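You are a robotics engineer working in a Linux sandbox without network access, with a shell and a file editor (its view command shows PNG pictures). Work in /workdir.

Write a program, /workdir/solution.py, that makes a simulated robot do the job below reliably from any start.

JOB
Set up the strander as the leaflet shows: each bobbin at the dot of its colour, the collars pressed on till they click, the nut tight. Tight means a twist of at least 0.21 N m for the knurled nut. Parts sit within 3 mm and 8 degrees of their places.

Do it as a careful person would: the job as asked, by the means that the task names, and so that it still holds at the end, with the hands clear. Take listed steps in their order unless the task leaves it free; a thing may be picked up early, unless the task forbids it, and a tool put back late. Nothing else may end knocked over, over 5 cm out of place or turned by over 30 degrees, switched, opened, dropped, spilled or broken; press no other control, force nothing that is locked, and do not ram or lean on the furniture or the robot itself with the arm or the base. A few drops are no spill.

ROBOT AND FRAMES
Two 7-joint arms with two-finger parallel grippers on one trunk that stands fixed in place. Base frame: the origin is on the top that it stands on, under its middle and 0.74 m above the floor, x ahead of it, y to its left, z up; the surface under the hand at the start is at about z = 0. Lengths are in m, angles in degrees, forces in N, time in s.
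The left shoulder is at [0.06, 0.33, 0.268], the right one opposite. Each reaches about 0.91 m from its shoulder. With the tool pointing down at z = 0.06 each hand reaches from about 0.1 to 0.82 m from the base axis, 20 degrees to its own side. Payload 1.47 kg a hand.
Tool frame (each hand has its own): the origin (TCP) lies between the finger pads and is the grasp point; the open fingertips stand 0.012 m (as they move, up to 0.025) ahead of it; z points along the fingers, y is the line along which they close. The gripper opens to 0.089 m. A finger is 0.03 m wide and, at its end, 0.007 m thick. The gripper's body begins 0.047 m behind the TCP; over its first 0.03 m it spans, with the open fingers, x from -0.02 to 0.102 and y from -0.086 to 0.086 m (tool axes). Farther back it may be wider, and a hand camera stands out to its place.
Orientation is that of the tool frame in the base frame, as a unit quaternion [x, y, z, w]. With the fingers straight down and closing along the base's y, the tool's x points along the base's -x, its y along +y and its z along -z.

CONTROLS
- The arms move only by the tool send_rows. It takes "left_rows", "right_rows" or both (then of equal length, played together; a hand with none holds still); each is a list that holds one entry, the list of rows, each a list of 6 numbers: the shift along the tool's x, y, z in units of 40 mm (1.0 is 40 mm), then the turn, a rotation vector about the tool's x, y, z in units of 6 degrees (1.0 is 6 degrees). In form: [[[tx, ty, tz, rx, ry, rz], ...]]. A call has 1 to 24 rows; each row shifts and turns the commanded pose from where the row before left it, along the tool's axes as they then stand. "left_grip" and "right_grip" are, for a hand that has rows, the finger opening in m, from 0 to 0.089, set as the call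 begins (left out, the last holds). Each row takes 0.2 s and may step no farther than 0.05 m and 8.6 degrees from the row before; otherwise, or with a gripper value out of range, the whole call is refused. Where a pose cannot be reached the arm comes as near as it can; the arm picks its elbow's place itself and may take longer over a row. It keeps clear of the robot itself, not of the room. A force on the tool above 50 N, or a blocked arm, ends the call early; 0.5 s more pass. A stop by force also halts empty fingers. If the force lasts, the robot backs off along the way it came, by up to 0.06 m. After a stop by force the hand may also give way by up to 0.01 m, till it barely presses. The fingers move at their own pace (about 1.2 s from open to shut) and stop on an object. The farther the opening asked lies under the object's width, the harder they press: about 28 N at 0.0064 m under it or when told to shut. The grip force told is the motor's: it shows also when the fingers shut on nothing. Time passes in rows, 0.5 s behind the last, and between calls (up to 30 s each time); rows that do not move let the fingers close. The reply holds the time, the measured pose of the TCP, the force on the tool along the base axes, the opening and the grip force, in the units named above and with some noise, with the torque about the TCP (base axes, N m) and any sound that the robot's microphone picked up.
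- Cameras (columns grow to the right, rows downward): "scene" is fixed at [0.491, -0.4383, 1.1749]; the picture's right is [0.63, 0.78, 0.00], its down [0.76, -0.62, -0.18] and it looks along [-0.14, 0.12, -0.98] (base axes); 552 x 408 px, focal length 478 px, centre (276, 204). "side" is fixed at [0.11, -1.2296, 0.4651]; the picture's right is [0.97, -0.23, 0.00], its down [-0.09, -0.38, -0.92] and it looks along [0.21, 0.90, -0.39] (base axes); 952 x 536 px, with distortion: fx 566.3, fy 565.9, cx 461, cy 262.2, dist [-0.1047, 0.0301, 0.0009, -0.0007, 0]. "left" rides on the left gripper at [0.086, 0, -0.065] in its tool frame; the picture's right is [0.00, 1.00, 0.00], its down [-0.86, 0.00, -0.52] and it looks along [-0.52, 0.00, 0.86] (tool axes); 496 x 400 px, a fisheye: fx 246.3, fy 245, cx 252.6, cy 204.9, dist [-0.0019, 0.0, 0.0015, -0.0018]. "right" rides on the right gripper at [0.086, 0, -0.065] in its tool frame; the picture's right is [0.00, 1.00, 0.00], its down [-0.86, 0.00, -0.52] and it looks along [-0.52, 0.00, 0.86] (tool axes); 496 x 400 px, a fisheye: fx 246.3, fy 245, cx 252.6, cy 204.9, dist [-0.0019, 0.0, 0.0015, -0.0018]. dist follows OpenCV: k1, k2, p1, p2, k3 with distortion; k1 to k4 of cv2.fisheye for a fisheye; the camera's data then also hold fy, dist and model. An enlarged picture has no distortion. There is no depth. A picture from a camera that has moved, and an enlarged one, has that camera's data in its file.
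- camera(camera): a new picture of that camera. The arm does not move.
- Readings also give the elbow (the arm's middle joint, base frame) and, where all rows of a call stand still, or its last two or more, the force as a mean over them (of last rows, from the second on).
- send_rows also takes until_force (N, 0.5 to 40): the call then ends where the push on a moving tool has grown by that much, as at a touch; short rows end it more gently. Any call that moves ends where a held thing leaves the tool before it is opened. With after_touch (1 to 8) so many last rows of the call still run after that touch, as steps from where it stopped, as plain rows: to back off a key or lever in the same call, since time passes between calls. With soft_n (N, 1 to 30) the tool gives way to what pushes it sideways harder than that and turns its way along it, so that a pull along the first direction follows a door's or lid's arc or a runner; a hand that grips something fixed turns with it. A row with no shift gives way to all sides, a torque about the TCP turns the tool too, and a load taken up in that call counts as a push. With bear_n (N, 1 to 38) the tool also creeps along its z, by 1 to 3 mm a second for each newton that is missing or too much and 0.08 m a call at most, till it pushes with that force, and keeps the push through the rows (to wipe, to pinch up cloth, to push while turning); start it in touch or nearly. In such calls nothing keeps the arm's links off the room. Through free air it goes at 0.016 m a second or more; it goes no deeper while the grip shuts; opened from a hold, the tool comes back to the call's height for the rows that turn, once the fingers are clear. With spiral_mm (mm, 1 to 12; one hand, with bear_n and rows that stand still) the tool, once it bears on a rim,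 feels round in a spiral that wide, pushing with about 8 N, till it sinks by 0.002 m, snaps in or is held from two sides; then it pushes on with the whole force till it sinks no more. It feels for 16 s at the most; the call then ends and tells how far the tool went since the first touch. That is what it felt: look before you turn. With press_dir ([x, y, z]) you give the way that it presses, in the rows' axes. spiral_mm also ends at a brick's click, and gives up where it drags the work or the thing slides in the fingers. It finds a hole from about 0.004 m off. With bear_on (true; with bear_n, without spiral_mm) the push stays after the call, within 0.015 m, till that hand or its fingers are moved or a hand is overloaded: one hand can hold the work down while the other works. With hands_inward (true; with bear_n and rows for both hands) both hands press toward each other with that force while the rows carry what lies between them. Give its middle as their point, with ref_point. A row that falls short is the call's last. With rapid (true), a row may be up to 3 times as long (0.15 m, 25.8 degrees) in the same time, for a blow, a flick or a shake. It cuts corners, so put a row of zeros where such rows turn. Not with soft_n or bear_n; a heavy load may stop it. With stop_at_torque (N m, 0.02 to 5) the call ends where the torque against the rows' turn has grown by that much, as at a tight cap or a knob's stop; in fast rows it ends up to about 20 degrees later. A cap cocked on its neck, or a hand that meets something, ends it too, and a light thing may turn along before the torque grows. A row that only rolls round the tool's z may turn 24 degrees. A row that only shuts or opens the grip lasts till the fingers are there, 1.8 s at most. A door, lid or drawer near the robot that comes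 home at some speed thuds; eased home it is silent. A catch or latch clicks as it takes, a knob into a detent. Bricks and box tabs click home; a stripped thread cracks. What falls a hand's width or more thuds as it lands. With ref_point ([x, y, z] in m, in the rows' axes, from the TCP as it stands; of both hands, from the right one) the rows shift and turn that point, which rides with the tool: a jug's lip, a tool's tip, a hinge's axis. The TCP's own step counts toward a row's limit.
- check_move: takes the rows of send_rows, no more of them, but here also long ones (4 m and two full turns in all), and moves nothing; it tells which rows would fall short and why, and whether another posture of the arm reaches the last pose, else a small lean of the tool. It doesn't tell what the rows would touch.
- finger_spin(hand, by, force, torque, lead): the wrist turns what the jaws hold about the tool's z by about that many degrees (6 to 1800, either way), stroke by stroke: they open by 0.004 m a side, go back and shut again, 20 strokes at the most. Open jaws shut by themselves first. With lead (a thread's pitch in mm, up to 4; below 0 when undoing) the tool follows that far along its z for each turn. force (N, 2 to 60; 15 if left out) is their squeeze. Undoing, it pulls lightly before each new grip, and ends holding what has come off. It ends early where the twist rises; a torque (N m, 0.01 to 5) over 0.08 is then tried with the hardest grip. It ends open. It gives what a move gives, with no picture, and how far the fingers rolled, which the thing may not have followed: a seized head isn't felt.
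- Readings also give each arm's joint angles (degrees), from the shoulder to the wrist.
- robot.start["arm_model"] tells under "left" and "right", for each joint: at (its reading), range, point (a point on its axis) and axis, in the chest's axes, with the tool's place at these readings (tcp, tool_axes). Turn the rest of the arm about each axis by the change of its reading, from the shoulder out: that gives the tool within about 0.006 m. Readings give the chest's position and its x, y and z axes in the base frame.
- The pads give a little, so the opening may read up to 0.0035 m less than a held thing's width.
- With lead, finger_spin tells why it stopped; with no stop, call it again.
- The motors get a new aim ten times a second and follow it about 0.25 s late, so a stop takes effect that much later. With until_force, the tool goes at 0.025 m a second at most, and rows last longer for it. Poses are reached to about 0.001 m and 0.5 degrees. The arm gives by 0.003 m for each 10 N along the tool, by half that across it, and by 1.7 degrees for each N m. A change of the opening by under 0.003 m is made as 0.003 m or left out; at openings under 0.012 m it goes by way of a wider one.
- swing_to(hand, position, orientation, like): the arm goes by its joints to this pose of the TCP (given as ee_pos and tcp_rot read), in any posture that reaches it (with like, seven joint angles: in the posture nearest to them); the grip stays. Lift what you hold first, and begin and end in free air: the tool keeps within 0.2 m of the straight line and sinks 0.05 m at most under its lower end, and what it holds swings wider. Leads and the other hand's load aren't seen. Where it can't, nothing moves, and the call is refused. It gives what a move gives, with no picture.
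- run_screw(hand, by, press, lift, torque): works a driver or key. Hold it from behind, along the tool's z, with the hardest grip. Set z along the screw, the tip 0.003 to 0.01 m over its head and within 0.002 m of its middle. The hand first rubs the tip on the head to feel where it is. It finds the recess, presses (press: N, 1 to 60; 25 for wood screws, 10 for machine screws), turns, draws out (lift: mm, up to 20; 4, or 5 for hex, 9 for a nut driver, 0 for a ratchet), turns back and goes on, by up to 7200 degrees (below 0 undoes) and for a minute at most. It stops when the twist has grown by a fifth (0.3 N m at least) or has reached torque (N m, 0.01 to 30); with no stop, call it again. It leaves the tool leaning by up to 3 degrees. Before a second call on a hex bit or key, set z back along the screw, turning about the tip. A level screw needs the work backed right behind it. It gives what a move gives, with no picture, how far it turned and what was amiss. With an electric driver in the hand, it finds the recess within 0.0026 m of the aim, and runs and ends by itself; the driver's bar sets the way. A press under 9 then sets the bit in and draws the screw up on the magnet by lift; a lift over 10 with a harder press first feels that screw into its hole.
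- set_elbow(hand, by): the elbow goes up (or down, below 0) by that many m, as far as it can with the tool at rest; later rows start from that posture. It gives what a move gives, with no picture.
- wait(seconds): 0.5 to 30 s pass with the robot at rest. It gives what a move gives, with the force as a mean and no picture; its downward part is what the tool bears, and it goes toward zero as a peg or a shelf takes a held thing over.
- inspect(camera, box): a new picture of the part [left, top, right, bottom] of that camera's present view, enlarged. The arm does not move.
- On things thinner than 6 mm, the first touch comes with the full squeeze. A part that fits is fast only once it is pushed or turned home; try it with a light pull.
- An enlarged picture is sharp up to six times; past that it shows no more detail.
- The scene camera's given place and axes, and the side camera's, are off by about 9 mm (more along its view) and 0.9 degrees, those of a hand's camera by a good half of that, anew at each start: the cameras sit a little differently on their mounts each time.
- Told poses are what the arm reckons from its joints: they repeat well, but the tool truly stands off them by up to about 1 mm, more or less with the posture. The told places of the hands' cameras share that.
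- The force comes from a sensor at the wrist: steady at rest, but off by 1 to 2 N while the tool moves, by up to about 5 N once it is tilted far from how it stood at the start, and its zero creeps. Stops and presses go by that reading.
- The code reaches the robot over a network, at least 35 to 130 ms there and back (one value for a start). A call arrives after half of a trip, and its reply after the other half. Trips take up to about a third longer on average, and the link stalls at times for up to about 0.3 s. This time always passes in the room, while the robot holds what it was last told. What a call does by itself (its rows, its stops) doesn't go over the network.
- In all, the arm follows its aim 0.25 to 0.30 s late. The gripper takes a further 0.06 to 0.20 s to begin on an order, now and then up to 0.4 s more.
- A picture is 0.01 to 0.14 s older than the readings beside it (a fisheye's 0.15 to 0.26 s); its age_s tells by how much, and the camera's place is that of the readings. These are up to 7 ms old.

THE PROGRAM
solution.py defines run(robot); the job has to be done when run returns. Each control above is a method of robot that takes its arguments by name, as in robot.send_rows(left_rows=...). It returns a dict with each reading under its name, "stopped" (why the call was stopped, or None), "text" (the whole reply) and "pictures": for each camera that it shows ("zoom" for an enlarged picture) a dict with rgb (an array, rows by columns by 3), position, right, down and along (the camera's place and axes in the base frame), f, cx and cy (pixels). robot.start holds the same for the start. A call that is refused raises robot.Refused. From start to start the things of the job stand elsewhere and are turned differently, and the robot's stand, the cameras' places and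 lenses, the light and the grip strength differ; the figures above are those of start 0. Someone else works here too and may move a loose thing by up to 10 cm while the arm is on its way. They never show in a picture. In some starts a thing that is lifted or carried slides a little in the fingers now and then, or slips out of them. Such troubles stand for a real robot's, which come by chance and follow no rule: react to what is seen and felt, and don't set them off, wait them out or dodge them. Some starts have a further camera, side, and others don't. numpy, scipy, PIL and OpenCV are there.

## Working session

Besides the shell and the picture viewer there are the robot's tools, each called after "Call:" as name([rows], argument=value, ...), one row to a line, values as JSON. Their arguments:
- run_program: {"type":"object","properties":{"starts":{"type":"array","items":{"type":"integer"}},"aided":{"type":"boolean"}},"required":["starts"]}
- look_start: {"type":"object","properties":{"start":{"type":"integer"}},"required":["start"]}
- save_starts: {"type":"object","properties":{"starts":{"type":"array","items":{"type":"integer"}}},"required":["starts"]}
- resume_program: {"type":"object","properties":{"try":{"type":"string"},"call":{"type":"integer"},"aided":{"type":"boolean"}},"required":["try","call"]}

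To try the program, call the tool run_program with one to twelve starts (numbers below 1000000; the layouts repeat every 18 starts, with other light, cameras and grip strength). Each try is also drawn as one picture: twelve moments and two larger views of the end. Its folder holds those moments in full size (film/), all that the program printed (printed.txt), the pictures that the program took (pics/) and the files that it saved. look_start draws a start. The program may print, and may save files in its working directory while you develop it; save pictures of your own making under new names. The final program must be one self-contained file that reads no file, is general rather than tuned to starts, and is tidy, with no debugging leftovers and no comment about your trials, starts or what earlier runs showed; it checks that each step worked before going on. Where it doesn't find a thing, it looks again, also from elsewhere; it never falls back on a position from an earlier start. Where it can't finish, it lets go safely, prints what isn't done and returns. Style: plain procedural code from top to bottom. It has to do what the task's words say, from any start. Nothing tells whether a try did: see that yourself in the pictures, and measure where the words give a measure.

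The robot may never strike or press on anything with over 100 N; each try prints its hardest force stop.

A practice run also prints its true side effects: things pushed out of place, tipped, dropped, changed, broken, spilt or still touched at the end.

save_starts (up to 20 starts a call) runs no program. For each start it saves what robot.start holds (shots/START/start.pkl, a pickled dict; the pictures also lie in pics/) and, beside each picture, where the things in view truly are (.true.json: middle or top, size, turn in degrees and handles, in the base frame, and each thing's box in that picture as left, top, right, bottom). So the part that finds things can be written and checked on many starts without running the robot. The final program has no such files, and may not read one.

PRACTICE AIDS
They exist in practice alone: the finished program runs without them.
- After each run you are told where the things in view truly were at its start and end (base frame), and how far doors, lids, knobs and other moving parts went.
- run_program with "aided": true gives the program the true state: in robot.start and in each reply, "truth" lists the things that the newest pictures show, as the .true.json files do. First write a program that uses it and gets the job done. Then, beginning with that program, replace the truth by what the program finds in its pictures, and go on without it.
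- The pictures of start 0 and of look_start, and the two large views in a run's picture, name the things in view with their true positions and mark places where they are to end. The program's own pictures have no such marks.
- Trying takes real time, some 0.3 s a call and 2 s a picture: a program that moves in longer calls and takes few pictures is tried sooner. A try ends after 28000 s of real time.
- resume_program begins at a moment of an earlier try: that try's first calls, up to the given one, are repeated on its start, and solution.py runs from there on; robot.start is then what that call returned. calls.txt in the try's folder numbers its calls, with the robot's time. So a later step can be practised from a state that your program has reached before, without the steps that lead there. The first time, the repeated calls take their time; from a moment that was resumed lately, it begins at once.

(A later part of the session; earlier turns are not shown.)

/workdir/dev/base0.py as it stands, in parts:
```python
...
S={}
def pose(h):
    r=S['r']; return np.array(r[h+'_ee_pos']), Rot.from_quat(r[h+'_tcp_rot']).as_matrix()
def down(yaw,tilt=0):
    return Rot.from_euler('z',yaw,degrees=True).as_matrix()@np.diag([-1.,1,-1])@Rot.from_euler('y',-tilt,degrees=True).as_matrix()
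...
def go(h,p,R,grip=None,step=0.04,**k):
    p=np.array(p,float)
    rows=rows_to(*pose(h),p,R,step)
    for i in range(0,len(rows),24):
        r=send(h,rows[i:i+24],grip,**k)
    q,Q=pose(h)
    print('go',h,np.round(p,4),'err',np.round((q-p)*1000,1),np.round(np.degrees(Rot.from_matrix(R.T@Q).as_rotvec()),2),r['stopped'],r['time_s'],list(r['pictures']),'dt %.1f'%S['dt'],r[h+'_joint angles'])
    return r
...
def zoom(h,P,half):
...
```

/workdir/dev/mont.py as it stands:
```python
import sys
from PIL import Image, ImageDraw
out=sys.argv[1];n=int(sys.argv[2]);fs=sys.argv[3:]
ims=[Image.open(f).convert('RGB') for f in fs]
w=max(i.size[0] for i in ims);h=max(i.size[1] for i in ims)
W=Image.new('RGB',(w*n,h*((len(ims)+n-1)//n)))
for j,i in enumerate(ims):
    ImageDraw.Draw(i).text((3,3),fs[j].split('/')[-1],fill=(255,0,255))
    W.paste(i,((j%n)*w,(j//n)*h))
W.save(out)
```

View /workdir/pics/m.png

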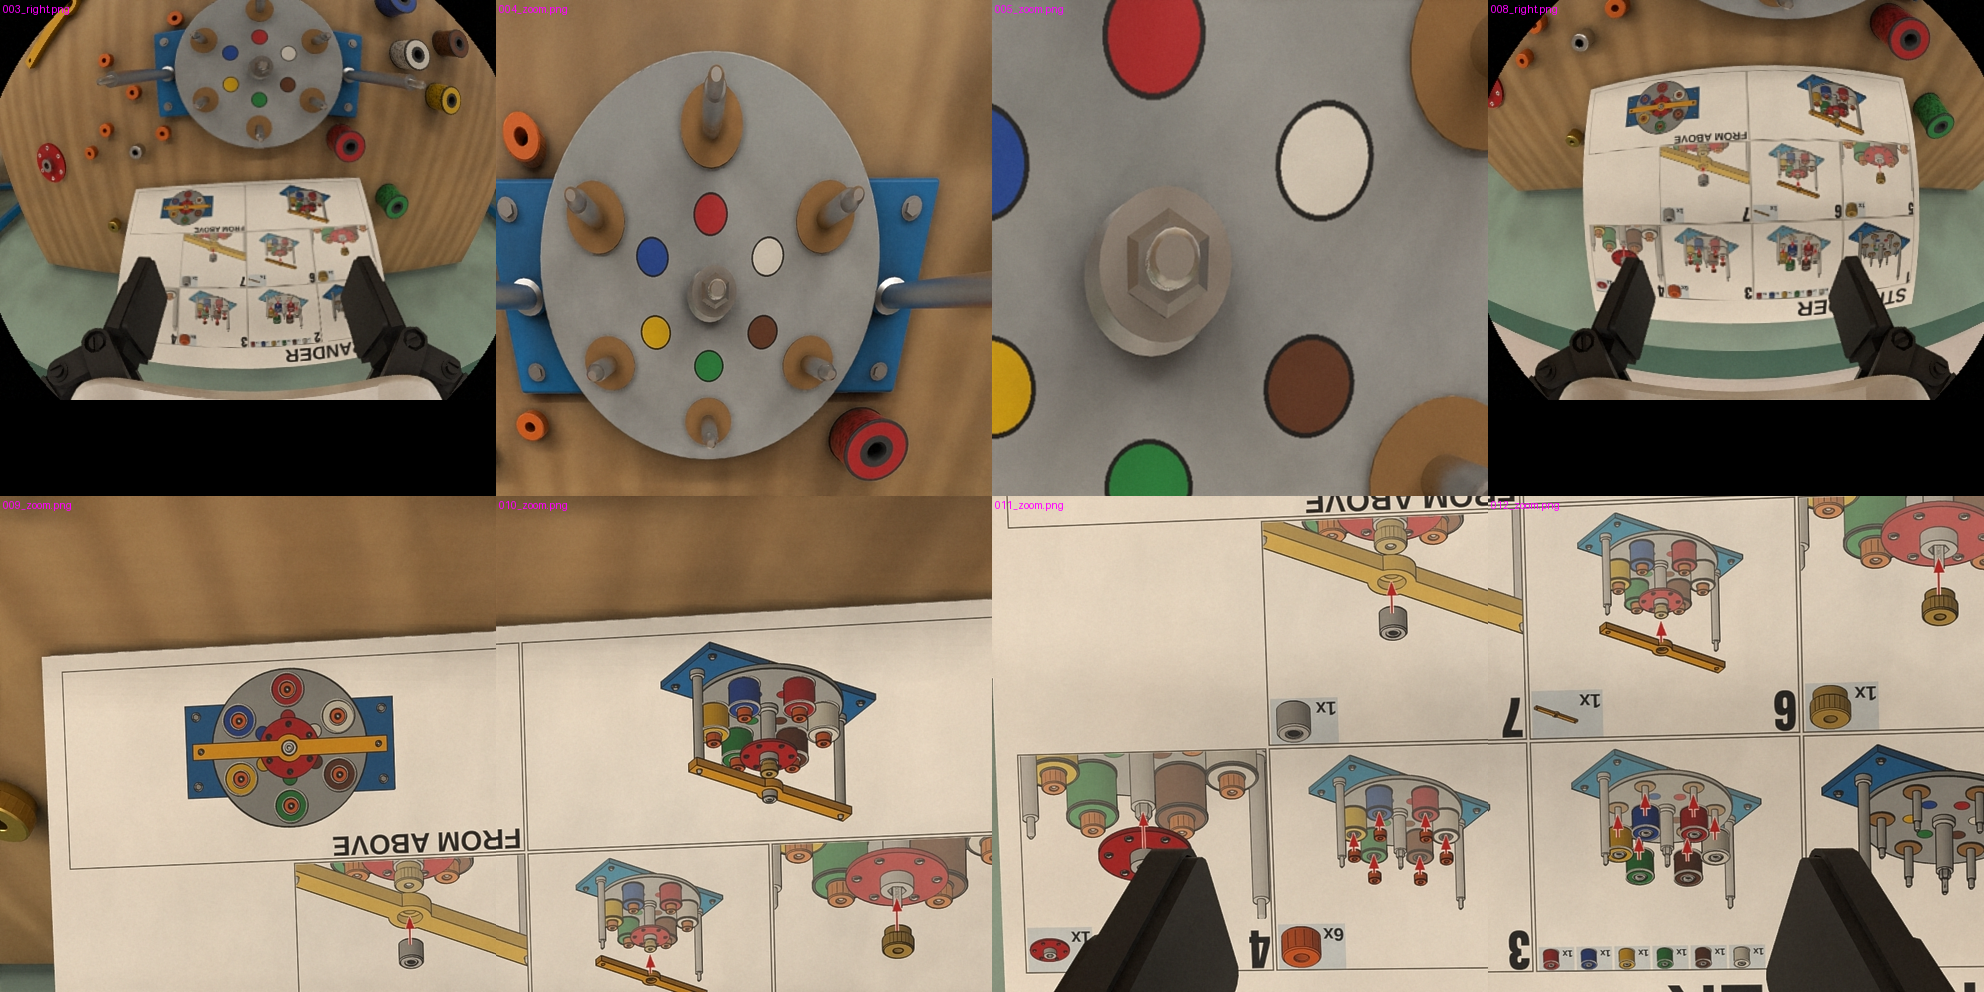

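```bash
cd /workdir; cat dev/base0.py - > solution.py <<'E'
def look(h,P,az,el,d,half,roll=0):
    # camera at distance d from P, seen from azimuth az (tool x), tool tilted
    R=down(az+180,el)
    ray=R@np.array([-0.35,0,0.937])
    p=np.array(P)-d*ray-R@[0.086,0,-0.065]
    go(h,p,R)
    robot=S['robot']
    return zoom(h,P,half)
def run(robot):
    S['robot']=robot;S['r']=robot.start
    log=[]
    C=np.array([0.328,-0.245,0.045])
    go('left',[0.35,0.25,0.38],down(0))
    for az,el,d in [(180,0,.33),(225,0,.33),(270,0,.36),(315,0,.33),(360,0,.33),(315,0,.42),(270,-15,.36),(225,-15,.36),(180,-15,.36),(180,15,.36)]:
        r=look('right',C,az,el,d,85)
        log.append({k:v for k,v in r['pictures']['zoom'].items()}|dict(pose=pose('right'),hand='right'))
    pickle.dump(log,open('log.pkl','wb'))
    go('right',[0.3,-0.5,0.35],down(0))
    for b in ([385,200,475,290],[400,140,490,230],[440,230,530,320],[500,290,590,380],[600,310,690,400],[330,340,420,430],[400,380,490,470],[340,190,430,280]):
        robot.inspect(camera='side',box=b)
E
```

```text
(no output)
```

Call:
run_program(starts=[0])

```text
start 0: the program ran to its end; ended at 26 s after 30 calls; force stops 0; side effects: none; picture: runs/005_start0/film.png
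truly, at the start (base frame, m): red core bobbin middle [0.435, -0.111, 0.025], turned 43.0 degrees; blue core bobbin middle [0.182, -0.038, 0.025], turned 56.0 degrees; yellow core bobbin middle [0.331, 0.079, 0.025], turned -159.0 degrees; green core bobbin middle [0.543, 0.009, 0.025], turned 21.0 degrees; brown core bobbin middle [0.223, 0.085, 0.025], turned 39.0 degrees; white core bobbin middle [0.271, -0.008, 0.025], turned -79.0 degrees; lay plate middle [0.458, -0.696, 0.009], turned -98.0 degrees; die bridge middle [0.148, -0.581, 0.008], turned -54.0 degrees; closing die middle [0.45, -0.46, 0.011], turned 164.0 degrees; locking collar middle [0.235, -0.374, 0.008], turned 63.0 degrees; locking collar middle [0.422, -0.407, 0.008], turned -20.0 degrees; locking collar middle [0.406, -0.518, 0.008], turned -179.0 degrees; locking collar middle [0.282, -0.501, 0.008], turned 165.0 degrees; locking collar middle [0.347, -0.452, 0.008], turned -177.0 degrees; locking collar middle [0.445, -0.564, 0.008], turned -126.0 degrees; knurled nut middle [0.61, -0.556, 0.011], turned 39.0 degrees
truly, at the end (base frame, m): red core bobbin middle [0.435, -0.111, 0.025], turned 43.0 degrees; blue core bobbin middle [0.182, -0.038, 0.025], turned 56.0 degrees; yellow core bobbin middle [0.331, 0.079, 0.025], turned -159.0 degrees; green core bobbin middle [0.543, 0.009, 0.025], turned 21.0 degrees; brown core bobbin middle [0.223, 0.085, 0.025], turned 39.0 degrees; white core bobbin middle [0.271, -0.008, 0.025], turned -79.0 degrees; lay plate middle [0.458, -0.696, 0.009], turned -98.0 degrees; die bridge middle [0.148, -0.581, 0.008], turned -54.0 degrees; closing die middle [0.45, -0.46, 0.011], turned 164.0 degrees; locking collar middle [0.235, -0.374, 0.008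], turned 63.0 degrees; locking collar middle [0.422, -0.407, 0.008], turned -20.0 degrees; locking collar middle [0.406, -0.518, 0.008], turned -179.0 degrees; locking collar middle [0.282, -0.501, 0.008], turned 165.0 degrees; locking collar middle [0.347, -0.452, 0.008], turned -177.0 degrees; locking collar middle [0.445, -0.564, 0.008], turned -126.0 degrees; knurled nut middle [0.61, -0.556, 0.011], turned 39.0 degrees
e-01,  2.000e-04, -8.565e-01]), 'f': 636.9, 'cx': 249.6, 'cy': 382.1, 'age_s': 0.194} (496, 496, 3) dt 1.1
go right [ 0.3711 -0.2881  0.3735] err [-0.6  0.2  0.5] [0.41 0.08 0.18] None 14.3 [] dt 1.1 [-6.6, -31.9, 9.7, 121.7, 5.4, 89.5, 46.9]
zoom 2.58 times; it has an f, cx and cy of its own {'position': array([ 0.4312, -0.3502,  0.4385]), 'right': array([-0.7092, -0.705 , -0.0082]), 'down': array([-0.6065,  0.6041,  0.5171]), 'along': array([-0.3596,  0.3717, -0.8559]), 'f': 636.1, 'cx': 246.6, 'cy': 384.9, 'age_s': 0.202} (496, 496, 3) dt 0.8
go right [ 0.328  -0.2132  0.3184] err [-0.4 -0.8  0. ] [-0.28 -0.05 -0.36] None 16.4 [] dt 0.8 [-15.5, -39.9, 35.3, 129.9, 7.2, 88.1, 101.6]
zoom 2.58 times; it has an f, cx and cy of its own {'position': array([ 0.3285, -0.2812,  0.4029]), 'right': array([-1.    , -0.0013,  0.0051]), 'down': array([2.000e-04, 9.602e-01, 2.795e-01]), 'along': array([-0.0053,  0.2795, -0.9602]), 'f': 635.7, 'cx': 252.8, 'cy': 384.9, 'age_s': 0.2} (496, 496, 3) dt 1.0
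go right [ 0.3505 -0.2225  0.3184] err [ 0.4  0.5 -0.5] [0.18 0.14 0.18] None 18.5 [] dt 0.9 [-32.7, -32.0, 43.8, 121.0, 11.7, 95.1, 139.3]
zoom 2.58 times; it has an f, cx and cy of its own {'position': array([ 0.3036, -0.2695,  0.4026]), 'right': array([-0.7055,  0.7087, -0.0019]), 'down': array([0.6806, 0.6781, 0.2775]), 'along': array([ 0.198 ,  0.1944, -0.9607]), 'f': 636.1, 'cx': 246.6, 'cy': 384.9, 'age_s': 0.197} (496, 496, 3) dt 1.0
go right [ 0.3598 -0.245   0.3184] err [-0.5  0.  -0.1] [-0.23  0.06 -0.03] None 20.4 [] dt 0.9 [-50.7, -34.1, 47.6, 119.1, 22.0, 100.7, 169.4]
zoom 2.58 times; it has an f, cx and cy of its own {'position': array([ 0.2927, -0.2463,  0.4029]), 'right': array([-6.0e-04,  1.0e+00,  4.6e-03]), 'down': array([ 9.608e-01, -8.000e-04,  2.772e-01]), 'along': array([ 0.2772,  0.0046, -0.9608]), 'f': 635.7, 'cx': 252.8, 'cy': 384.9, 'age_s': 0.194} (496, 496, 3) dt 1.0
go right [ 0.2189 -0.245   0.2977] err [ 0.3 -0.8 -0.8] [-0.03 -0.17 -0.23] None 22.1 [] dt 1.0 [-33.5, -94.7, 22.9, 154.0, 32.1, 104.3, 159.6]
zoom 2.58 times; it has an f, cx and cy of its own {'position': array([ 0.1192, -0.2467,  0.3367]), 'right': array([-0.0034,  1.    ,  0.0012]), 'down': array([0.6915, 0.0015, 0.7224]), 'along': array([ 0.7224,  0.0033, -0.6915]), 'f': 635.2, 'cx': 249.6, 'cy': 387.9, 'age_s': 0.19} (496, 496, 3) dt 0.9
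go right [ 0.3  -0.5   0.35] err [-0.8  1.5  0.6] [0.11 0.11 0.23] None 24.9 [] dt 1.4 [-51.5, -36.7, 11.1, 128.4, 6.5, 87.9, 137.4]
```

```bash
cd /workdir; ls runs/005_start0/pics/*zoom.png | tr '\n' ' '; python3 dev/mont.py pics/m.png 2 $(ls runs/005_start0/pics/*zoom.png | tail -8);  python3 dev/mont.py pics/m2.png 4 $(ls runs/005_start0/pics/*zoom.png | head -8)
```

```text
runs/005_start0/pics/003_zoom.png runs/005_start0/pics/006_zoom.png runs/005_start0/pics/008_zoom.png runs/005_start0/pics/010_zoom.png runs/005_start0/pics/013_zoom.png runs/005_start0/pics/015_zoom.png runs/005_start0/pics/017_zoom.png runs/005_start0/pics/020_zoom.png runs/005_start0/pics/022_zoom.png runs/005_start0/pics/024_zoom.png runs/005_start0/pics/027_zoom.png runs/005_start0/pics/028_zoom.png runs/005_start0/pics/029_zoom.png runs/005_start0/pics/030_zoom.png runs/005_start0/pics/031_zoom.png runs/005_start0/pics/032_zoom.png runs/005_start0/pics/033_zoom.png runs/005_start0/pics/034_zoom.png 
```

View /workdir/pics/m.png

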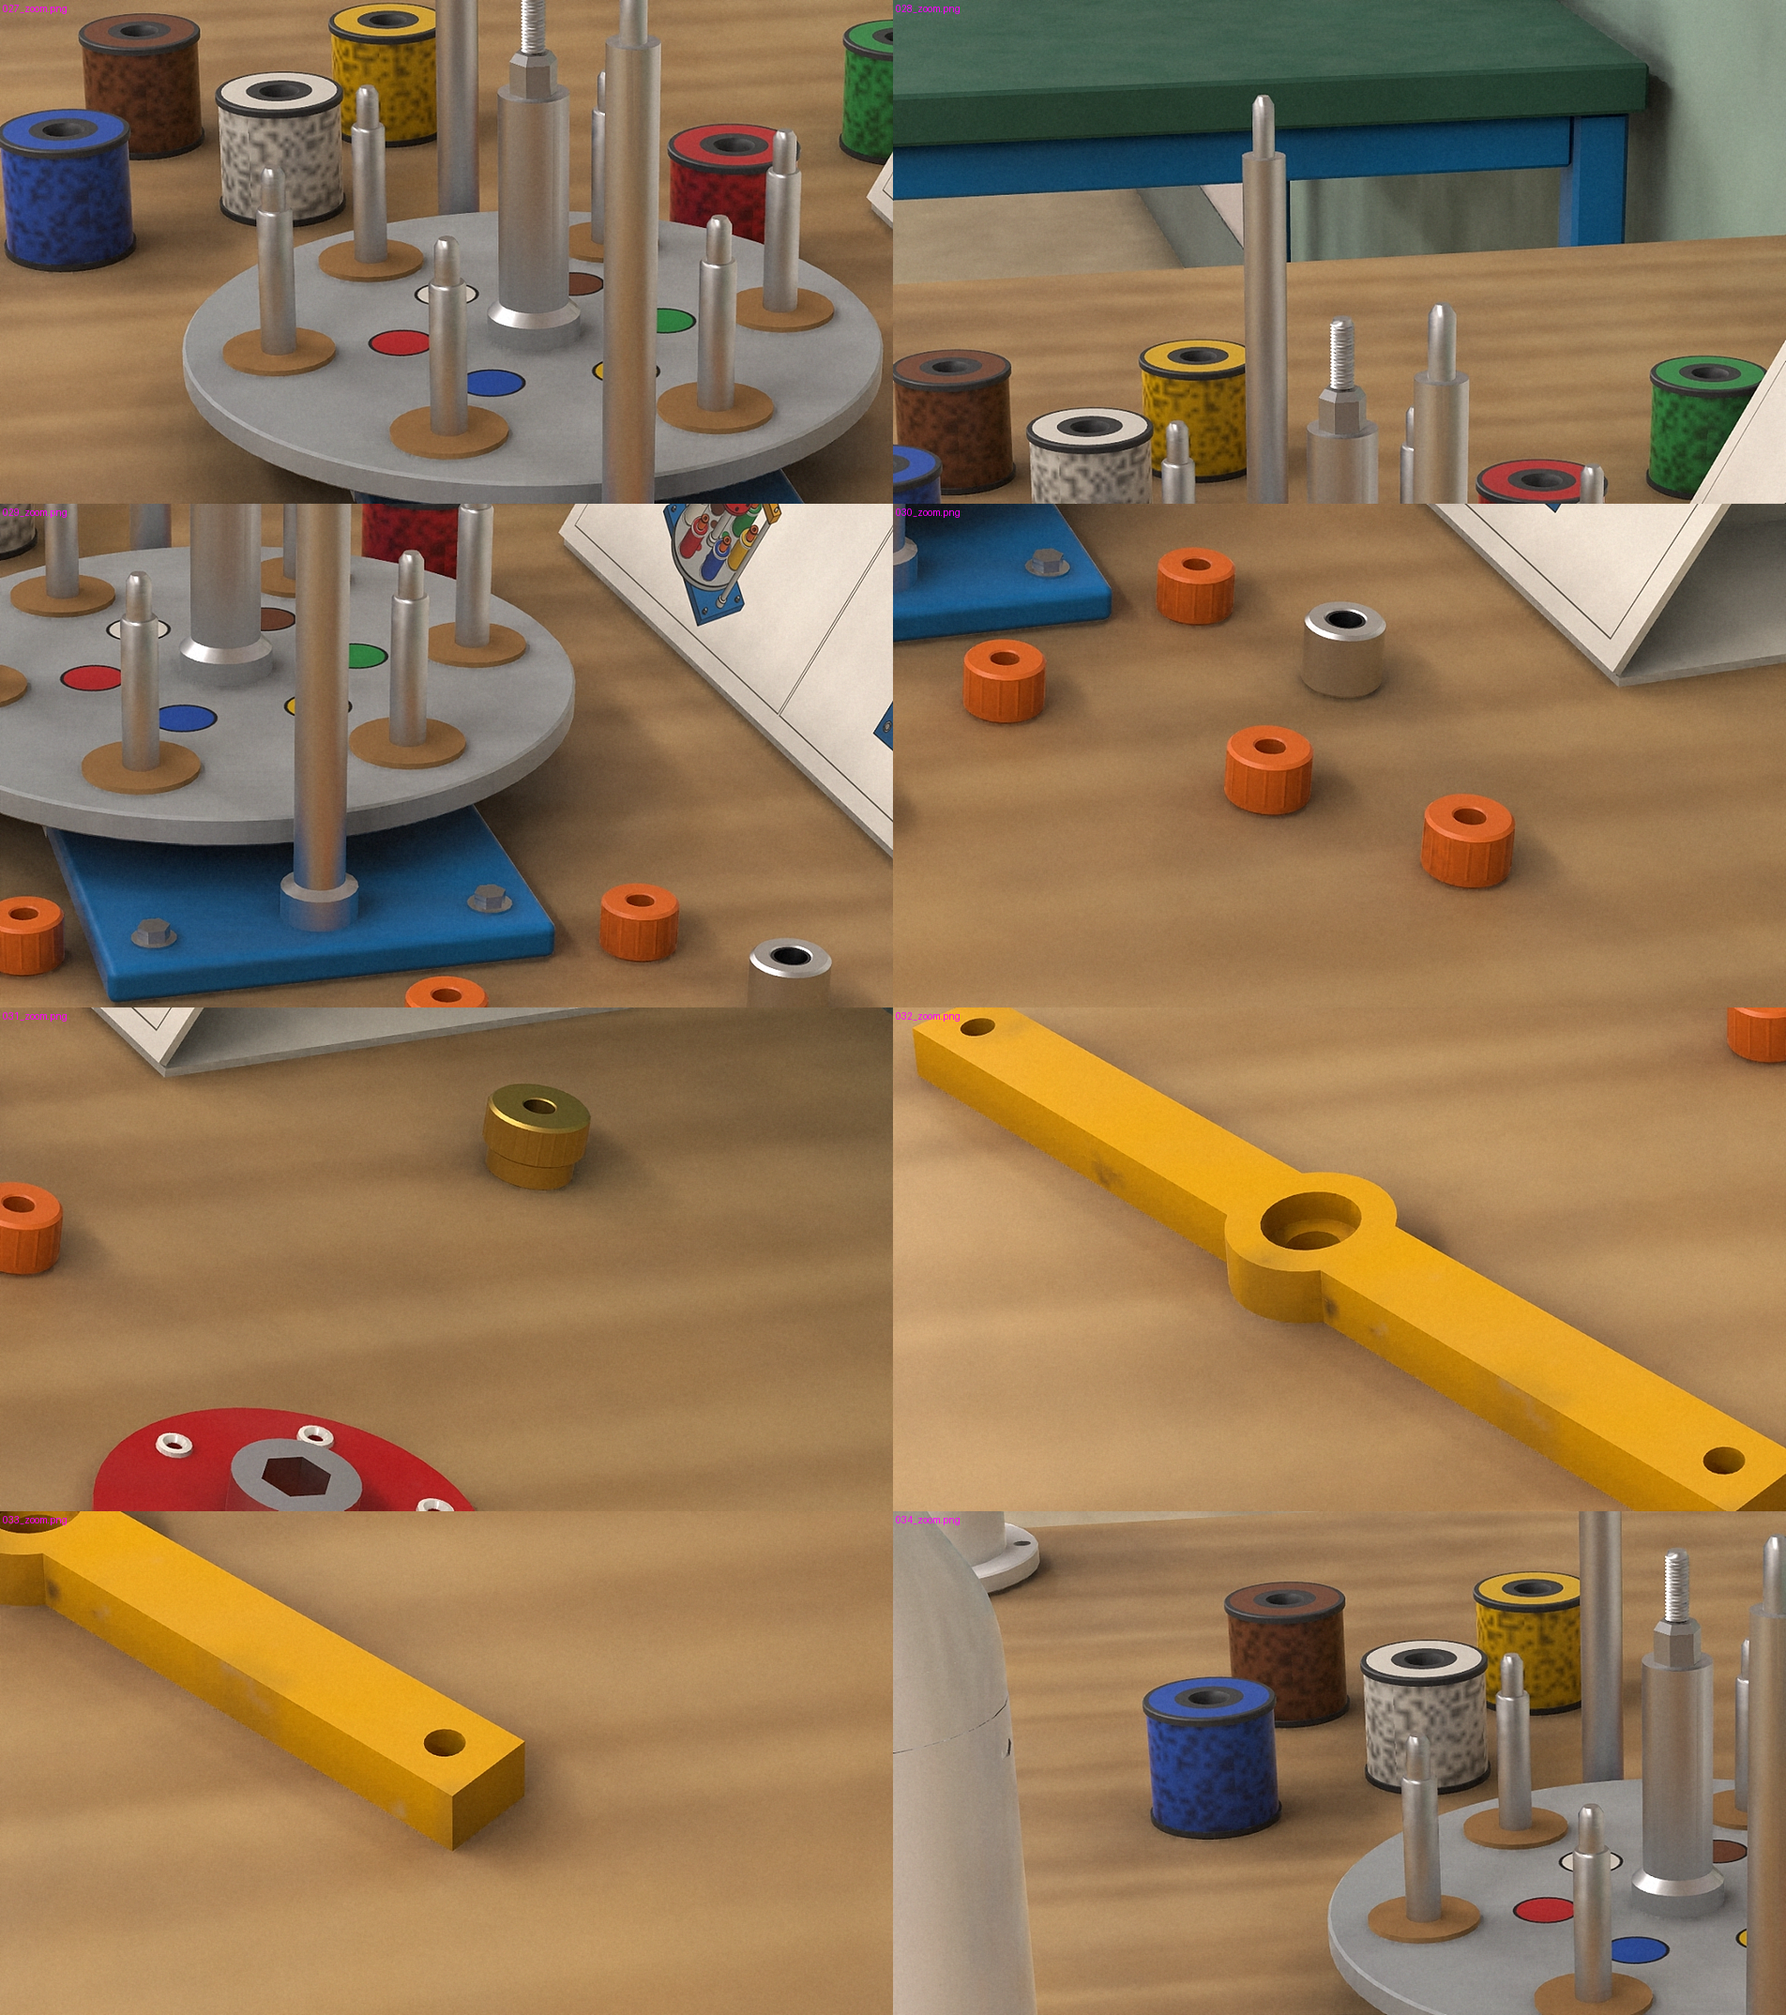

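View /workdir/pics/m2.png

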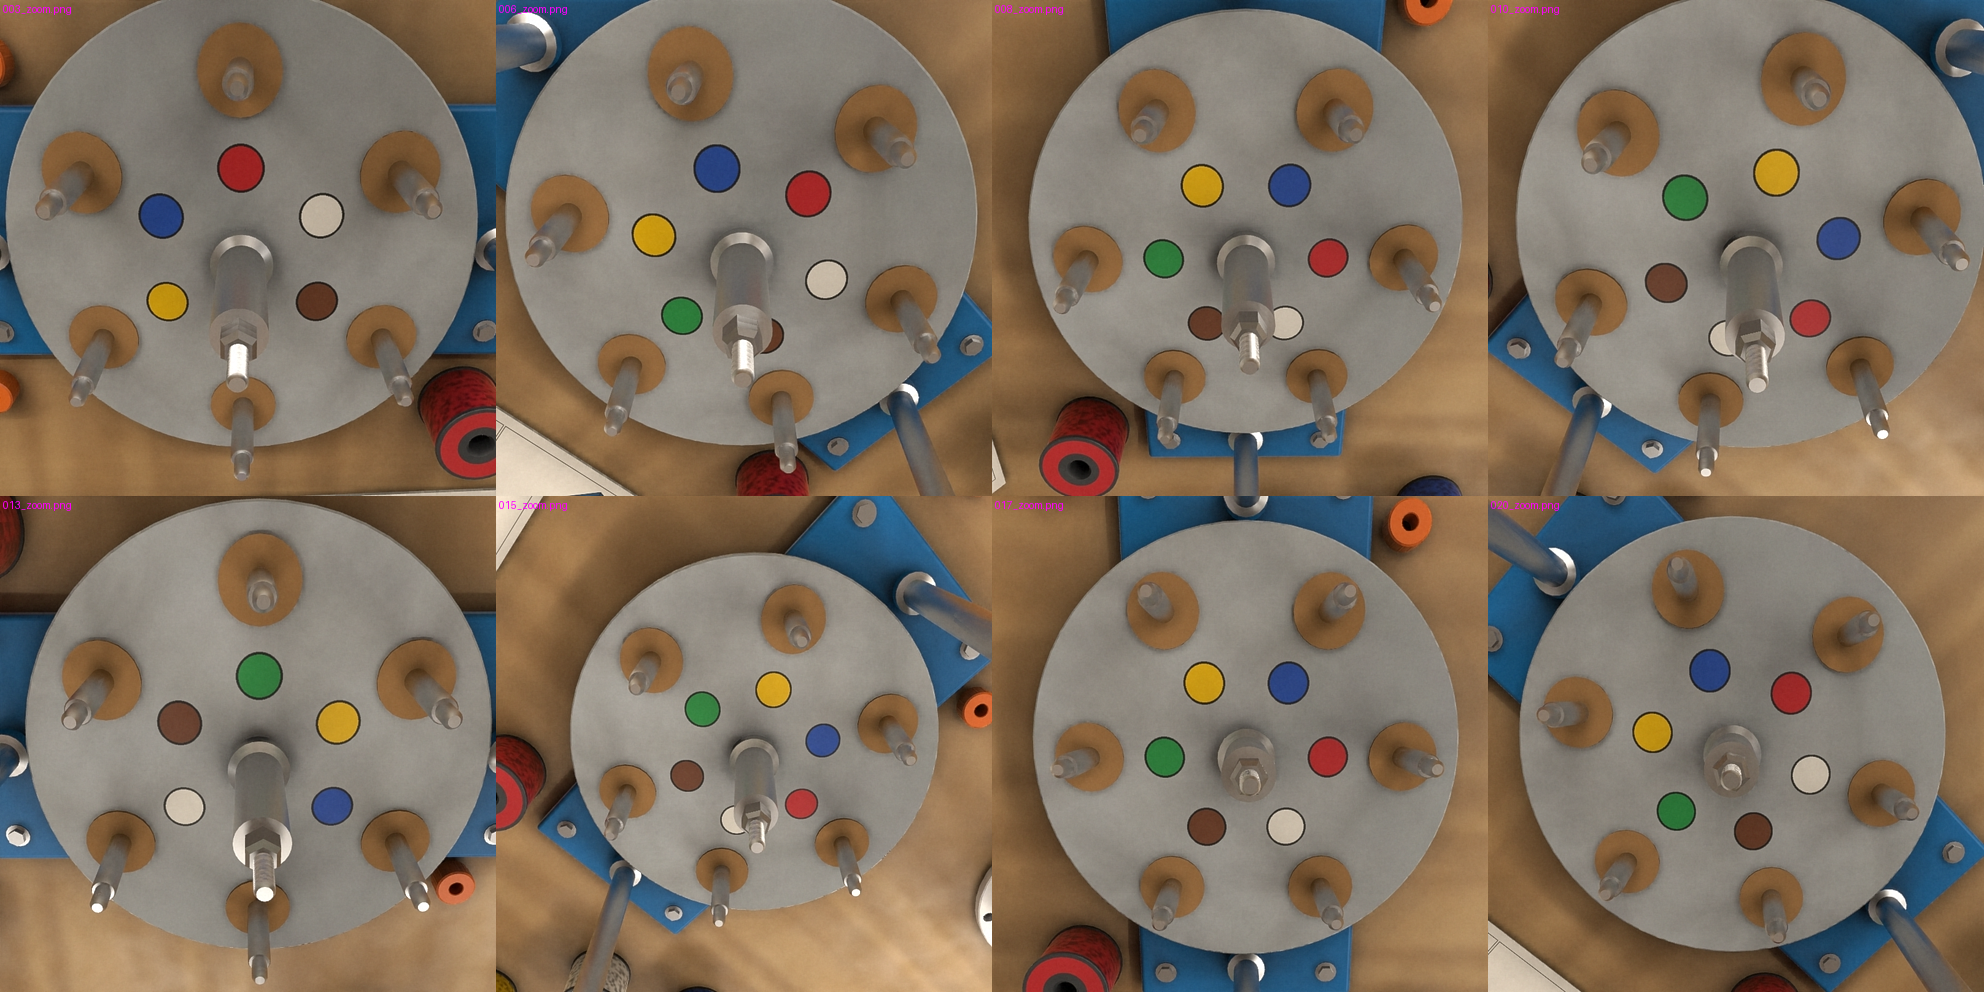

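```bash
cd /workdir; cat > dev/ba0.py <<'E'
import pickle,numpy as np,cv2
from scipy.spatial.transform import Rotation as Rot
from scipy.optimize import least_squares
from scipy.ndimage import map_coordinates,gaussian_filter
L=pickle.load(open('runs/005_start0/log.pkl','rb'))
def cam(v,d):
    A=np.array([v['right'],v['down'],v['along']]).T
    u,_,w=np.linalg.svd(A);A=u@w
    return v['position']+A@d[:3],A@Rot.from_rotvec(d[3:6]).as_matrix()
def proj(v,c,P):
    q=(P-c[0])@c[1]
    return np.stack([v['cx']+v['f']*q[...,0]/q[...,2],v['cy']+v['f']*q[...,1]/q[...,2]],-1)
obs=[]
for i,v in enumerate(L):
    g=v['rgb'].max(2)
    m=(g<70).astype(np.uint8)
    cs,h=cv2.findContours(m,cv2.RETR_CCOMP,cv2.CHAIN_APPROX_NONE)
    for c,hh in zip(cs,h[0]):
        if hh[3]>=0 and 400<cv2.contourArea(c)<3000:
            e=cv2.fitEllipse(c)
            if abs(np.pi*e[1][0]*e[1][1]/4/cv2.contourArea(c)-1)<0.03:
                obs.append((i,np.array(e[0]),e[1]))
print(len(obs))
def model(x):
    a=x[3]+np.arange(6)*np.pi/3
    return np.c_[x[0]+x[4]*np.cos(a),x[1]+x[4]*np.sin(a),np.full(6,x[2])]
x=np.r_[0.328,-0.245,0.045,0,0.044,np.zeros(6)]
def res(x):
    P=model(x);out=[]
    for i,uv,_ in obs:
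        p=proj(L[i],cam(L[i],x[5:]),P);d=p-uv
        out+=list(d[np.argmin(np.hypot(*d.T))])
    return np.array(out)
r=least_squares(res,x,loss='soft_l1',x_scale=0.001);x=r.x
print(x[:5],np.degrees(x[3]),x[5:8]*1000,np.degrees(x[8:]),np.std(r.fun))
R=r.fun.reshape(-1,2)
for i in range(len(L)):
    k=[j for j,o in enumerate(obs) if o[0]==i]
    print(i,len(k),R[k].mean(0).round(2),R[k].std(0).round(2))
np.save('dev/x0.npy',x)
E
python3 dev/ba0.py
```

```text
41
[ 0.3255446  -0.24979884  0.03830617 -0.04160256  0.04347632] -2.3836509479697687 [-3.09856912 -8.17444207 18.78454125] [-0.49275614  0.08255638  2.67968733] 0.6264931042024272
0 5 [-0.52 -1.12] [0.35 0.34]
1 5 [0.19 0.55] [0.21 0.38]
2 4 [ 0.56 -0.44] [0.29 0.37]
3 4 [-0.06  0.46] [0.27 0.21]
4 4 [-0.14 -0.41] [0.19 0.28]
5 1 [-0.01 -0.74] [0. 0.]
6 6 [-0.05 -0.49] [0.14 0.23]
7 5 [0.22 0.74] [0.1 0.2]
8 5 [-0.31  0.23] [0.15 0.2 ]
9 2 [0.5  1.91] [0.44 0.46]
```

```bash
cd /workdir; cat dev/base0.py - > solution.py <<'E'
log=[]
def look(h,P,az,el,d,half,ray=(-0.35,0),tag=''):
    R=down(az+180,el)
    ray=R@np.array([ray[0],ray[1],np.sqrt(1-ray[0]**2-ray[1]**2)])
    p=np.array(P)-d*ray-R@[0.086,0,-0.065]
    go(h,p,R)
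    S['r']=S['robot'].wait(seconds=0.5)
    snap(h,P,half,tag)
def snap(h,P,half,tag):
    r=zoom(h,P,half)
    log.append({k:v for k,v in r['pictures']['zoom'].items()}|dict(pose=pose(h),hand=h,tag=tag,joints=S['r'][h+'_joint angles']))
def run(robot):
    S['robot']=robot;S['r']=robot.start
    C=np.array([0.326,-0.249,0.045])
    go('left',[0.35,0.25,0.38],down(0))
    for az,el,d,ray in [(180,0,.33,(-.1,0)),(180,0,.35,(-.1,.3)),(180,0,.35,(-.1,-.3)),(180,0,.40,(-.5,0)),(200,0,.45,(0,0)),(270,0,.34,(0,0)),(270,0,.36,(-.3,.2)),(270,25,.38,(-.4,0)),(270,-20,.36,(-.3,0)),(360,0,.33,(0,0)),(360,0,.36,(-.2,.3)),(360,0,.36,(-.2,-.3)),(360,-20,.36,(-.3,0))]:
        look('right',C,az,el,d,100,ray,'top')
    go('right',[0.33,-0.5,0.35],down(90))
    look('right',C+[0,0,0.08],280,45,.36,95,(-.5,0),'side')
    for P in ([0,0,0.11],[-.08,0,.05],[.08,0,.05],[.04,-.07,.05],[0,-.135,.17],[0,-.135,.0],[0,.135,.17],[0,0,0]):
        snap('right',C+P,33,'sidez')
    go('right',[0.33,-0.5,0.3],down(90))
    for tag,P,az in (('collar',[.445,-.564,.008],270),('die',[.45,-.46,.011],250),('nut',[.61,-.556,.011],220),('plate',[.458,-.696,.009],220),('bridge',[.148,-.581,.008],300)):
        look('right',P,az,0,.17,70 if tag in('plate','bridge') else 33,(0,0),tag)
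        look('right',P,az,10,.2,60 if tag in('plate','bridge') else 33,(-.55,0),tag)
    pickle.dump(log,open('log.pkl','wb'))
    go('right',[0.3,-0.5,0.35],down(90))
    import sys
    print('\n'*1500)
E
```

```text
(no output)
```

Call:
run_program(starts=[0])

```text
start 0: the program ran to its end; ended at 84 s after 84 calls; force stops 0; side effects: none; picture: runs/006_start0/film.png
truly, at the start (base frame, m): red core bobbin middle [0.435, -0.111, 0.025], turned 43.0 degrees; blue core bobbin middle [0.182, -0.038, 0.025], turned 56.0 degrees; yellow core bobbin middle [0.331, 0.079, 0.025], turned -159.0 degrees; green core bobbin middle [0.543, 0.009, 0.025], turned 21.0 degrees; brown core bobbin middle [0.223, 0.085, 0.025], turned 39.0 degrees; white core bobbin middle [0.271, -0.008, 0.025], turned -79.0 degrees; lay plate middle [0.458, -0.696, 0.009], turned -98.0 degrees; die bridge middle [0.148, -0.581, 0.008], turned -54.0 degrees; closing die middle [0.45, -0.46, 0.011], turned 164.0 degrees; locking collar middle [0.235, -0.374, 0.008], turned 63.0 degrees; locking collar middle [0.422, -0.407, 0.008], turned -20.0 degrees; locking collar middle [0.406, -0.518, 0.008], turned -179.0 degrees; locking collar middle [0.282, -0.501, 0.008], turned 165.0 degrees; locking collar middle [0.347, -0.452, 0.008], turned -177.0 degrees; locking collar middle [0.445, -0.564, 0.008], turned -126.0 degrees; knurled nut middle [0.61, -0.556, 0.011], turned 39.0 degrees
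truly, at the end (base frame, m): red core bobbin middle [0.435, -0.111, 0.025], turned 43.0 degrees; blue core bobbin middle [0.182, -0.038, 0.025], turned 56.0 degrees; yellow core bobbin middle [0.331, 0.079, 0.025], turned -159.0 degrees; green core bobbin middle [0.543, 0.009, 0.025], turned 21.0 degrees; brown core bobbin middle [0.223, 0.085, 0.025], turned 39.0 degrees; white core bobbin middle [0.271, -0.008, 0.025], turned -79.0 degrees; lay plate middle [0.458, -0.696, 0.009], turned -98.0 degrees; die bridge middle [0.148, -0.581, 0.008], turned -54.0 degrees; closing die middle [0.45, -0.46, 0.011], turned 164.0 degrees; locking collar middle [0.235, -0.374, 0.008], turned 63.0 degrees; locking collar middle [0.422, -0.407, 0.008], turned -20.0 degrees; locking collar middle [0.406, -0.518, 0.008], turned -179.0 degrees; locking collar middle [0.282, -0.501, 0.008], turned 165.0 degrees; locking collar middle [0.347, -0.452, 0.008], turned -177.0 degrees; locking collar middle [0.445, -0.564, 0.008], turned -126.0 degrees; knurled nut middle [0.61, -0.556, 0.011], turned 39.0 degrees
r [-0.5  0.6 -2.2] [0.17 0.3  0.  ] None 76.0 [] dt 1.3 [-65.4, -63.0, -14.9, 180.0, -14.7, 62.7, -5.5]
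zoom 2.69 times; it has an f, cx and cy of its own {'position': array([ 0.1481, -0.5818,  0.176 ]), 'right': array([-0.8672, -0.498 , -0.0045]), 'down': array([-0.4282,  0.741 ,  0.5173]), 'along': array([-0.2543,  0.4505, -0.8558]), 'f': 663.2, 'cx': 250.1, 'cy': 695.3, 'age_s': 0.197} (496, 496, 3) dt 1.0
go right [ 0.1687 -0.6168  0.1043] err [-1.   0.1  0.5] [-0.27  0.09  0.16] None 79.4 [] dt 1.3 [-52.6, -13.0, -15.9, 150.8, -6.5, 51.7, -3.3]
zoom 3.98 times; it has an f, cx and cy of its own {'position': array([ 0.216 , -0.7007,  0.1532]), 'right': array([-0.8669, -0.4983,  0.0035]), 'down': array([-0.3729,  0.6535,  0.6588]), 'along': array([-0.3306,  0.5698, -0.7523]), 'f': 979.5, 'cx': 254.6, 'cy': 213.2, 'age_s': 0.202} (496, 496, 3) dt 0.8
go right [ 0.3  -0.5   0.35] err [-0.5 -1.5 -0.2] [ 0.24 -0.41 -0.32] None 83.6 [] dt 1.6 [-49.2, -36.1, 9.0, 128.4, 5.8, 87.4, 47.4]
```

```bash
cd /workdir; cat > dev/ba1.py <<'E'
import pickle,numpy as np,cv2
from scipy.spatial.transform import Rotation as Rot
from scipy.optimize import least_squares
from scipy.ndimage import map_coordinates,gaussian_filter
L=pickle.load(open('runs/006_start0/log.pkl','rb'))
def cam(v,d):
    A=np.array([v['right'],v['down'],v['along']]).T
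    u,_,w=np.linalg.svd(A);A=u@w
    return v['position']+A@d[:3],A@Rot.from_rotvec(d[3:6]).as_matrix()
def proj(v,c,P):
    q=(P-c[0])@c[1]
    return np.stack([v['cx']+v['f']*q[...,0]/q[...,2],v['cy']+v['f']*q[...,1]/q[...,2]],-1)
def ringcentre(g,e):
    a=np.linspace(0,2*np.pi,48,endpoint=False)
    th=np.radians(e[2]);M=np.array([[np.cos(th),-np.sin(th)],[np.sin(th),np.cos(th)]])
    u=(np.c_[np.cos(a)*e[1][0]/2,np.sin(a)*e[1][1]/2])@M.T
    s=np.linspace(0.85,1.3,46)
    P=np.array(e[0])+u[:,None]*s[None,:,None]
    pr=map_coordinates(g,[P[...,1],P[...,0]],order=3)
    k=pr.argmin(1)
    pts=P[np.arange(48),k].astype(np.float32)
    return cv2.fitEllipse(pts)
if __name__=='__main__':
  obs=[]
  for i,v in enumerate(L):
    if v['tag']!='top':continue
    g=v['rgb'].max(2);gf=gaussian_filter(g.astype(float),0.7)
    m=(g<80).astype(np.uint8)
    cs,h=cv2.findContours(m,cv2.RETR_CCOMP,cv2.CHAIN_APPROX_NONE)
    for c,hh in zip(cs,h[0]):
        if hh[3]>=0 and 200<cv2.contourArea(c)<3000:
            e=cv2.fitEllipse(c)
            if abs(np.pi*e[1][0]*e[1][1]/4/cv2.contourArea(c)-1)<0.03:
                e=ringcentre(gf,e)
                obs.append((i,np.array(e[0]),e[1]))
  print(len(obs))
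  def model(x):
    a=x[3]+np.arange(6)*np.pi/3
    return np.c_[x[0]+x[4]*np.cos(a),x[1]+x[4]*np.sin(a),np.full(6,x[2])]
  x=np.r_[0.326,-0.249,0.045,0,0.044,np.zeros(6)]
  def res(x):
    P=model(x);out=[]
    for i,uv,_ in obs:
        p=proj(L[i],cam(L[i],x[5:]),P);d=p-uv
        out+=list(d[np.argmin(np.hypot(*d.T))])
    return np.array(out)
  r=least_squares(res,x,loss='cauchy',x_scale=0.001);x=r.x
  print(x[:5],np.degrees(x[3]),x[5:8]*1000,np.degrees(x[8:]),np.median(abs(r.fun)))
  R=r.fun.reshape(-1,2)
  for i in range(13):
    k=[j for j,o in enumerate(obs) if o[0]==i and abs(R[j]).max()<5]
    print(i,len(k),R[k].mean(0).round(2),R[k].std(0).round(2),L[i]['f'],L[i]['joints'])
  np.save('dev/x0.npy',x)
E
python3 dev/ba1.py; grep '^go' runs/006_start0/printed.txt | cut -c1-100 | head -20; python3 dev/mont.py pics/m.png 4 $(ls runs/006_start0/pics/*zoom.png | tail -19)
```

```text
52
[ 0.32539032 -0.25028989  0.0377086   0.00098867  0.0460185 ] 0.05664670704331284 [-0.21557303 -0.37546991  1.20841098] [0.2652995  0.0868908  0.11349514] 0.1845107600500313
0 6 [0.14 0.22] [0.05 0.03] 446.6 [-44.0, -43.5, 41.2, 129.5, 27.0, 86.4, 166.6]
1 3 [0.39 0.15] [0.03 0.05] 380.8 [-48.6, -39.2, 32.0, 131.3, 19.7, 83.8, 155.0]
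2 5 [0.13 0.14] [0.02 0.06] 380.5 [-56.4, -57.3, 54.1, 120.7, 43.6, 98.6, 168.4]
3 4 [0.11 0.01] [0.03 0.05] 550.6 [-38.1, -76.7, 24.8, 141.5, 26.0, 111.8, 158.2]
4 3 [-0.15  0.15] [0.01 0.03] 422.4 [-53.2, -33.7, 45.5, 101.0, 24.1, 102.8, 152.6]
5 5 [ 0.19 -0.54] [0.06 0.07] 422.4 [-22.1, -44.0, 37.2, 129.7, 24.7, 88.3, 95.8]
6 4 [ 0.05 -0.41] [0.04 0.04] 479.7 [-30.8, -32.3, 31.0, 127.4, 16.4, 81.3, 83.4]
7 0 [nan nan] [nan nan] 532.1 [-35.9, -27.7, -0.9, 135.8, 19.2, 87.3, 49.8]
8 6 [-0.1  -0.25] [0.04 0.02] 506.7 [-32.7, -47.9, 51.8, 124.6, 16.0, 92.5, 97.4]
9 5 [-0.26  0.16] [0.13 0.1 ] 422.4 [8.7, -58.3, 8.6, 145.7, 7.2, 92.3, 13.4]
10 2 [0.38 0.14] [0.02 0.04] 418.7 [7.9, -35.3, 21.4, 131.4, 12.2, 82.1, 23.8]
11 3 [ 0.21 -0.09] [0.09 0.02] 413.4 [0.0, -45.1, -4.1, 139.6, -2.8, 85.7, -2.5]
12 6 [-0.65  0.25] [0.05 0.04] 507.8 [6.3, -77.5, 13.3, 155.9, 9.3, 81.3, 11.6]
go left [0.35 0.25 0.38] err [-0.9 -0.1  0.1] [0.11 0.   0.11] None 2.1 [] dt 1.2 [30.3, -34.0, -9.9
go right [ 0.379  -0.249   0.3083] err [-0.2  0.6 -0.5] [ 0.23  0.23 -0.  ] None 4.1 [] dt 1.1 [-44.
go right [ 0.377 -0.354  0.312] err [-0.3 -0.8 -0.3] [-0.11  0.   -0.  ] None 6.6 [] dt 0.6 [-48.6, 
go right [ 0.377 -0.144  0.312] err [ 0.1  0.1 -0.5] [ 0.34 -0.   -0.  ] None 9.6 [] dt 0.9 [-56.5, 
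go right [ 0.212  -0.249   0.3264] err [ 0.1  0.3 -0.1] [-0.23 -0.34 -0.11] None 12.3 [] dt 0.9 [-38
go right [ 0.4068 -0.2196  0.43  ] err [-0.3 -0.4  1. ] [-0.23 -0.04 -0.17] None 15.3 [] dt 1.0 [-53
go right [ 0.326 -0.163  0.32 ] err [-0.   0.7 -0.3] [-0.16  0.16  0.16] None 19.1 [] dt 1.1 [-22.0,
go right [ 0.398  -0.271   0.3158] err [ 0.5 -0.9 -0.1] [-0.08 -0.24 -0.16] None 21.6 [] dt 0.7 [-30
go right [ 0.326  -0.4285  0.2738] err [-0.9 -0.1  0.3] [0.1  0.09 0.06] None 24.4 [] dt 0.8 [-35.9,
go right [ 0.326  -0.1744  0.3142] err [0.1 0.5 0.3] [-0.14  0.12  0.31] None 27.6 [] dt 1.1 [-32.8,
go right [ 0.24  -0.249  0.31 ] err [ 0.3 -0.4 -0.2] [ 0.    0.11 -0.34] None 31.9 [] dt 1.6 [8.8, -
go right [ 0.312  -0.141   0.3158] err [-0.2 -0.1  0.9] [-0.23 -0.11 -0.23] None 34.5 [] dt 0.8 [7.9
go right [ 0.312  -0.357   0.3158] err [-0.6 -0.7 -1.5] [ 0.34 -0.23  0.23] None 37.5 [] dt 0.8 [0.0
go right [ 0.2514 -0.249   0.3142] err [-0.3 -0.2 -0.3] [-0.21  0.17 -0.15] None 40.0 [] dt 0.8 [6.3
go right [ 0.33 -0.5   0.35] err [-1.2  0.   0.4] [ 0.16 -0.32  0.4 ] None 44.4 [] dt 1.7 [-35.9, -3
go right [ 0.3678 -0.4863  0.233 ] err [ 0.3 -0.8  0.9] [-0.11  0.28 -0.04] None 46.4 [] dt 1.2 [-34
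go right [ 0.33 -0.5   0.3 ] err [-0.5  0.  -0.9] [ 0.08 -0.08 -0.16] None 50.2 [] dt 1.2 [-34.1, -3
go right [ 0.445 -0.478  0.113] err [-0.1  0.2  0.5] [-0.24 -0.08  0.32] None 52.0 [] dt 1.3 [-30.0,
go right [ 0.445  -0.6054  0.1043] err [ 1.8 -0.7  0.7] [ 0.13 -0.06 -0.42] None 54.6 [] dt 0.9 [-39
go right [ 0.4794 -0.3792  0.116 ] err [ 0.3  0.1 -0.4] [-0.13  0.19 -0.05] None 57.7 [] dt 1.1 [-18/workdir/dev/ba1.py:52: RuntimeWarning: Mean of empty slice.
  print(i,len(k),R[k].mean(0).round(2),R[k].std(0).round(2),L[i]['f'],L[i]['joints'])
numpy/_core/_methods.py:136: RuntimeWarning: invalid value encountered in divide
  ret = um.true_divide(
numpy/_core/_methods.py:222: RuntimeWarning: Degrees of freedom <= 0 for slice
  ret = _var(a, axis=axis, dtype=dtype, out=out, ddof=ddof,
numpy/_core/_methods.py:180: RuntimeWarning: invalid value encountered in divide
  arrmean = um.true_divide(arrmean, div, out=arrmean,
numpy/_core/_methods.py:211: RuntimeWarning: invalid value encountered in divide
  ret = um.true_divide(
```

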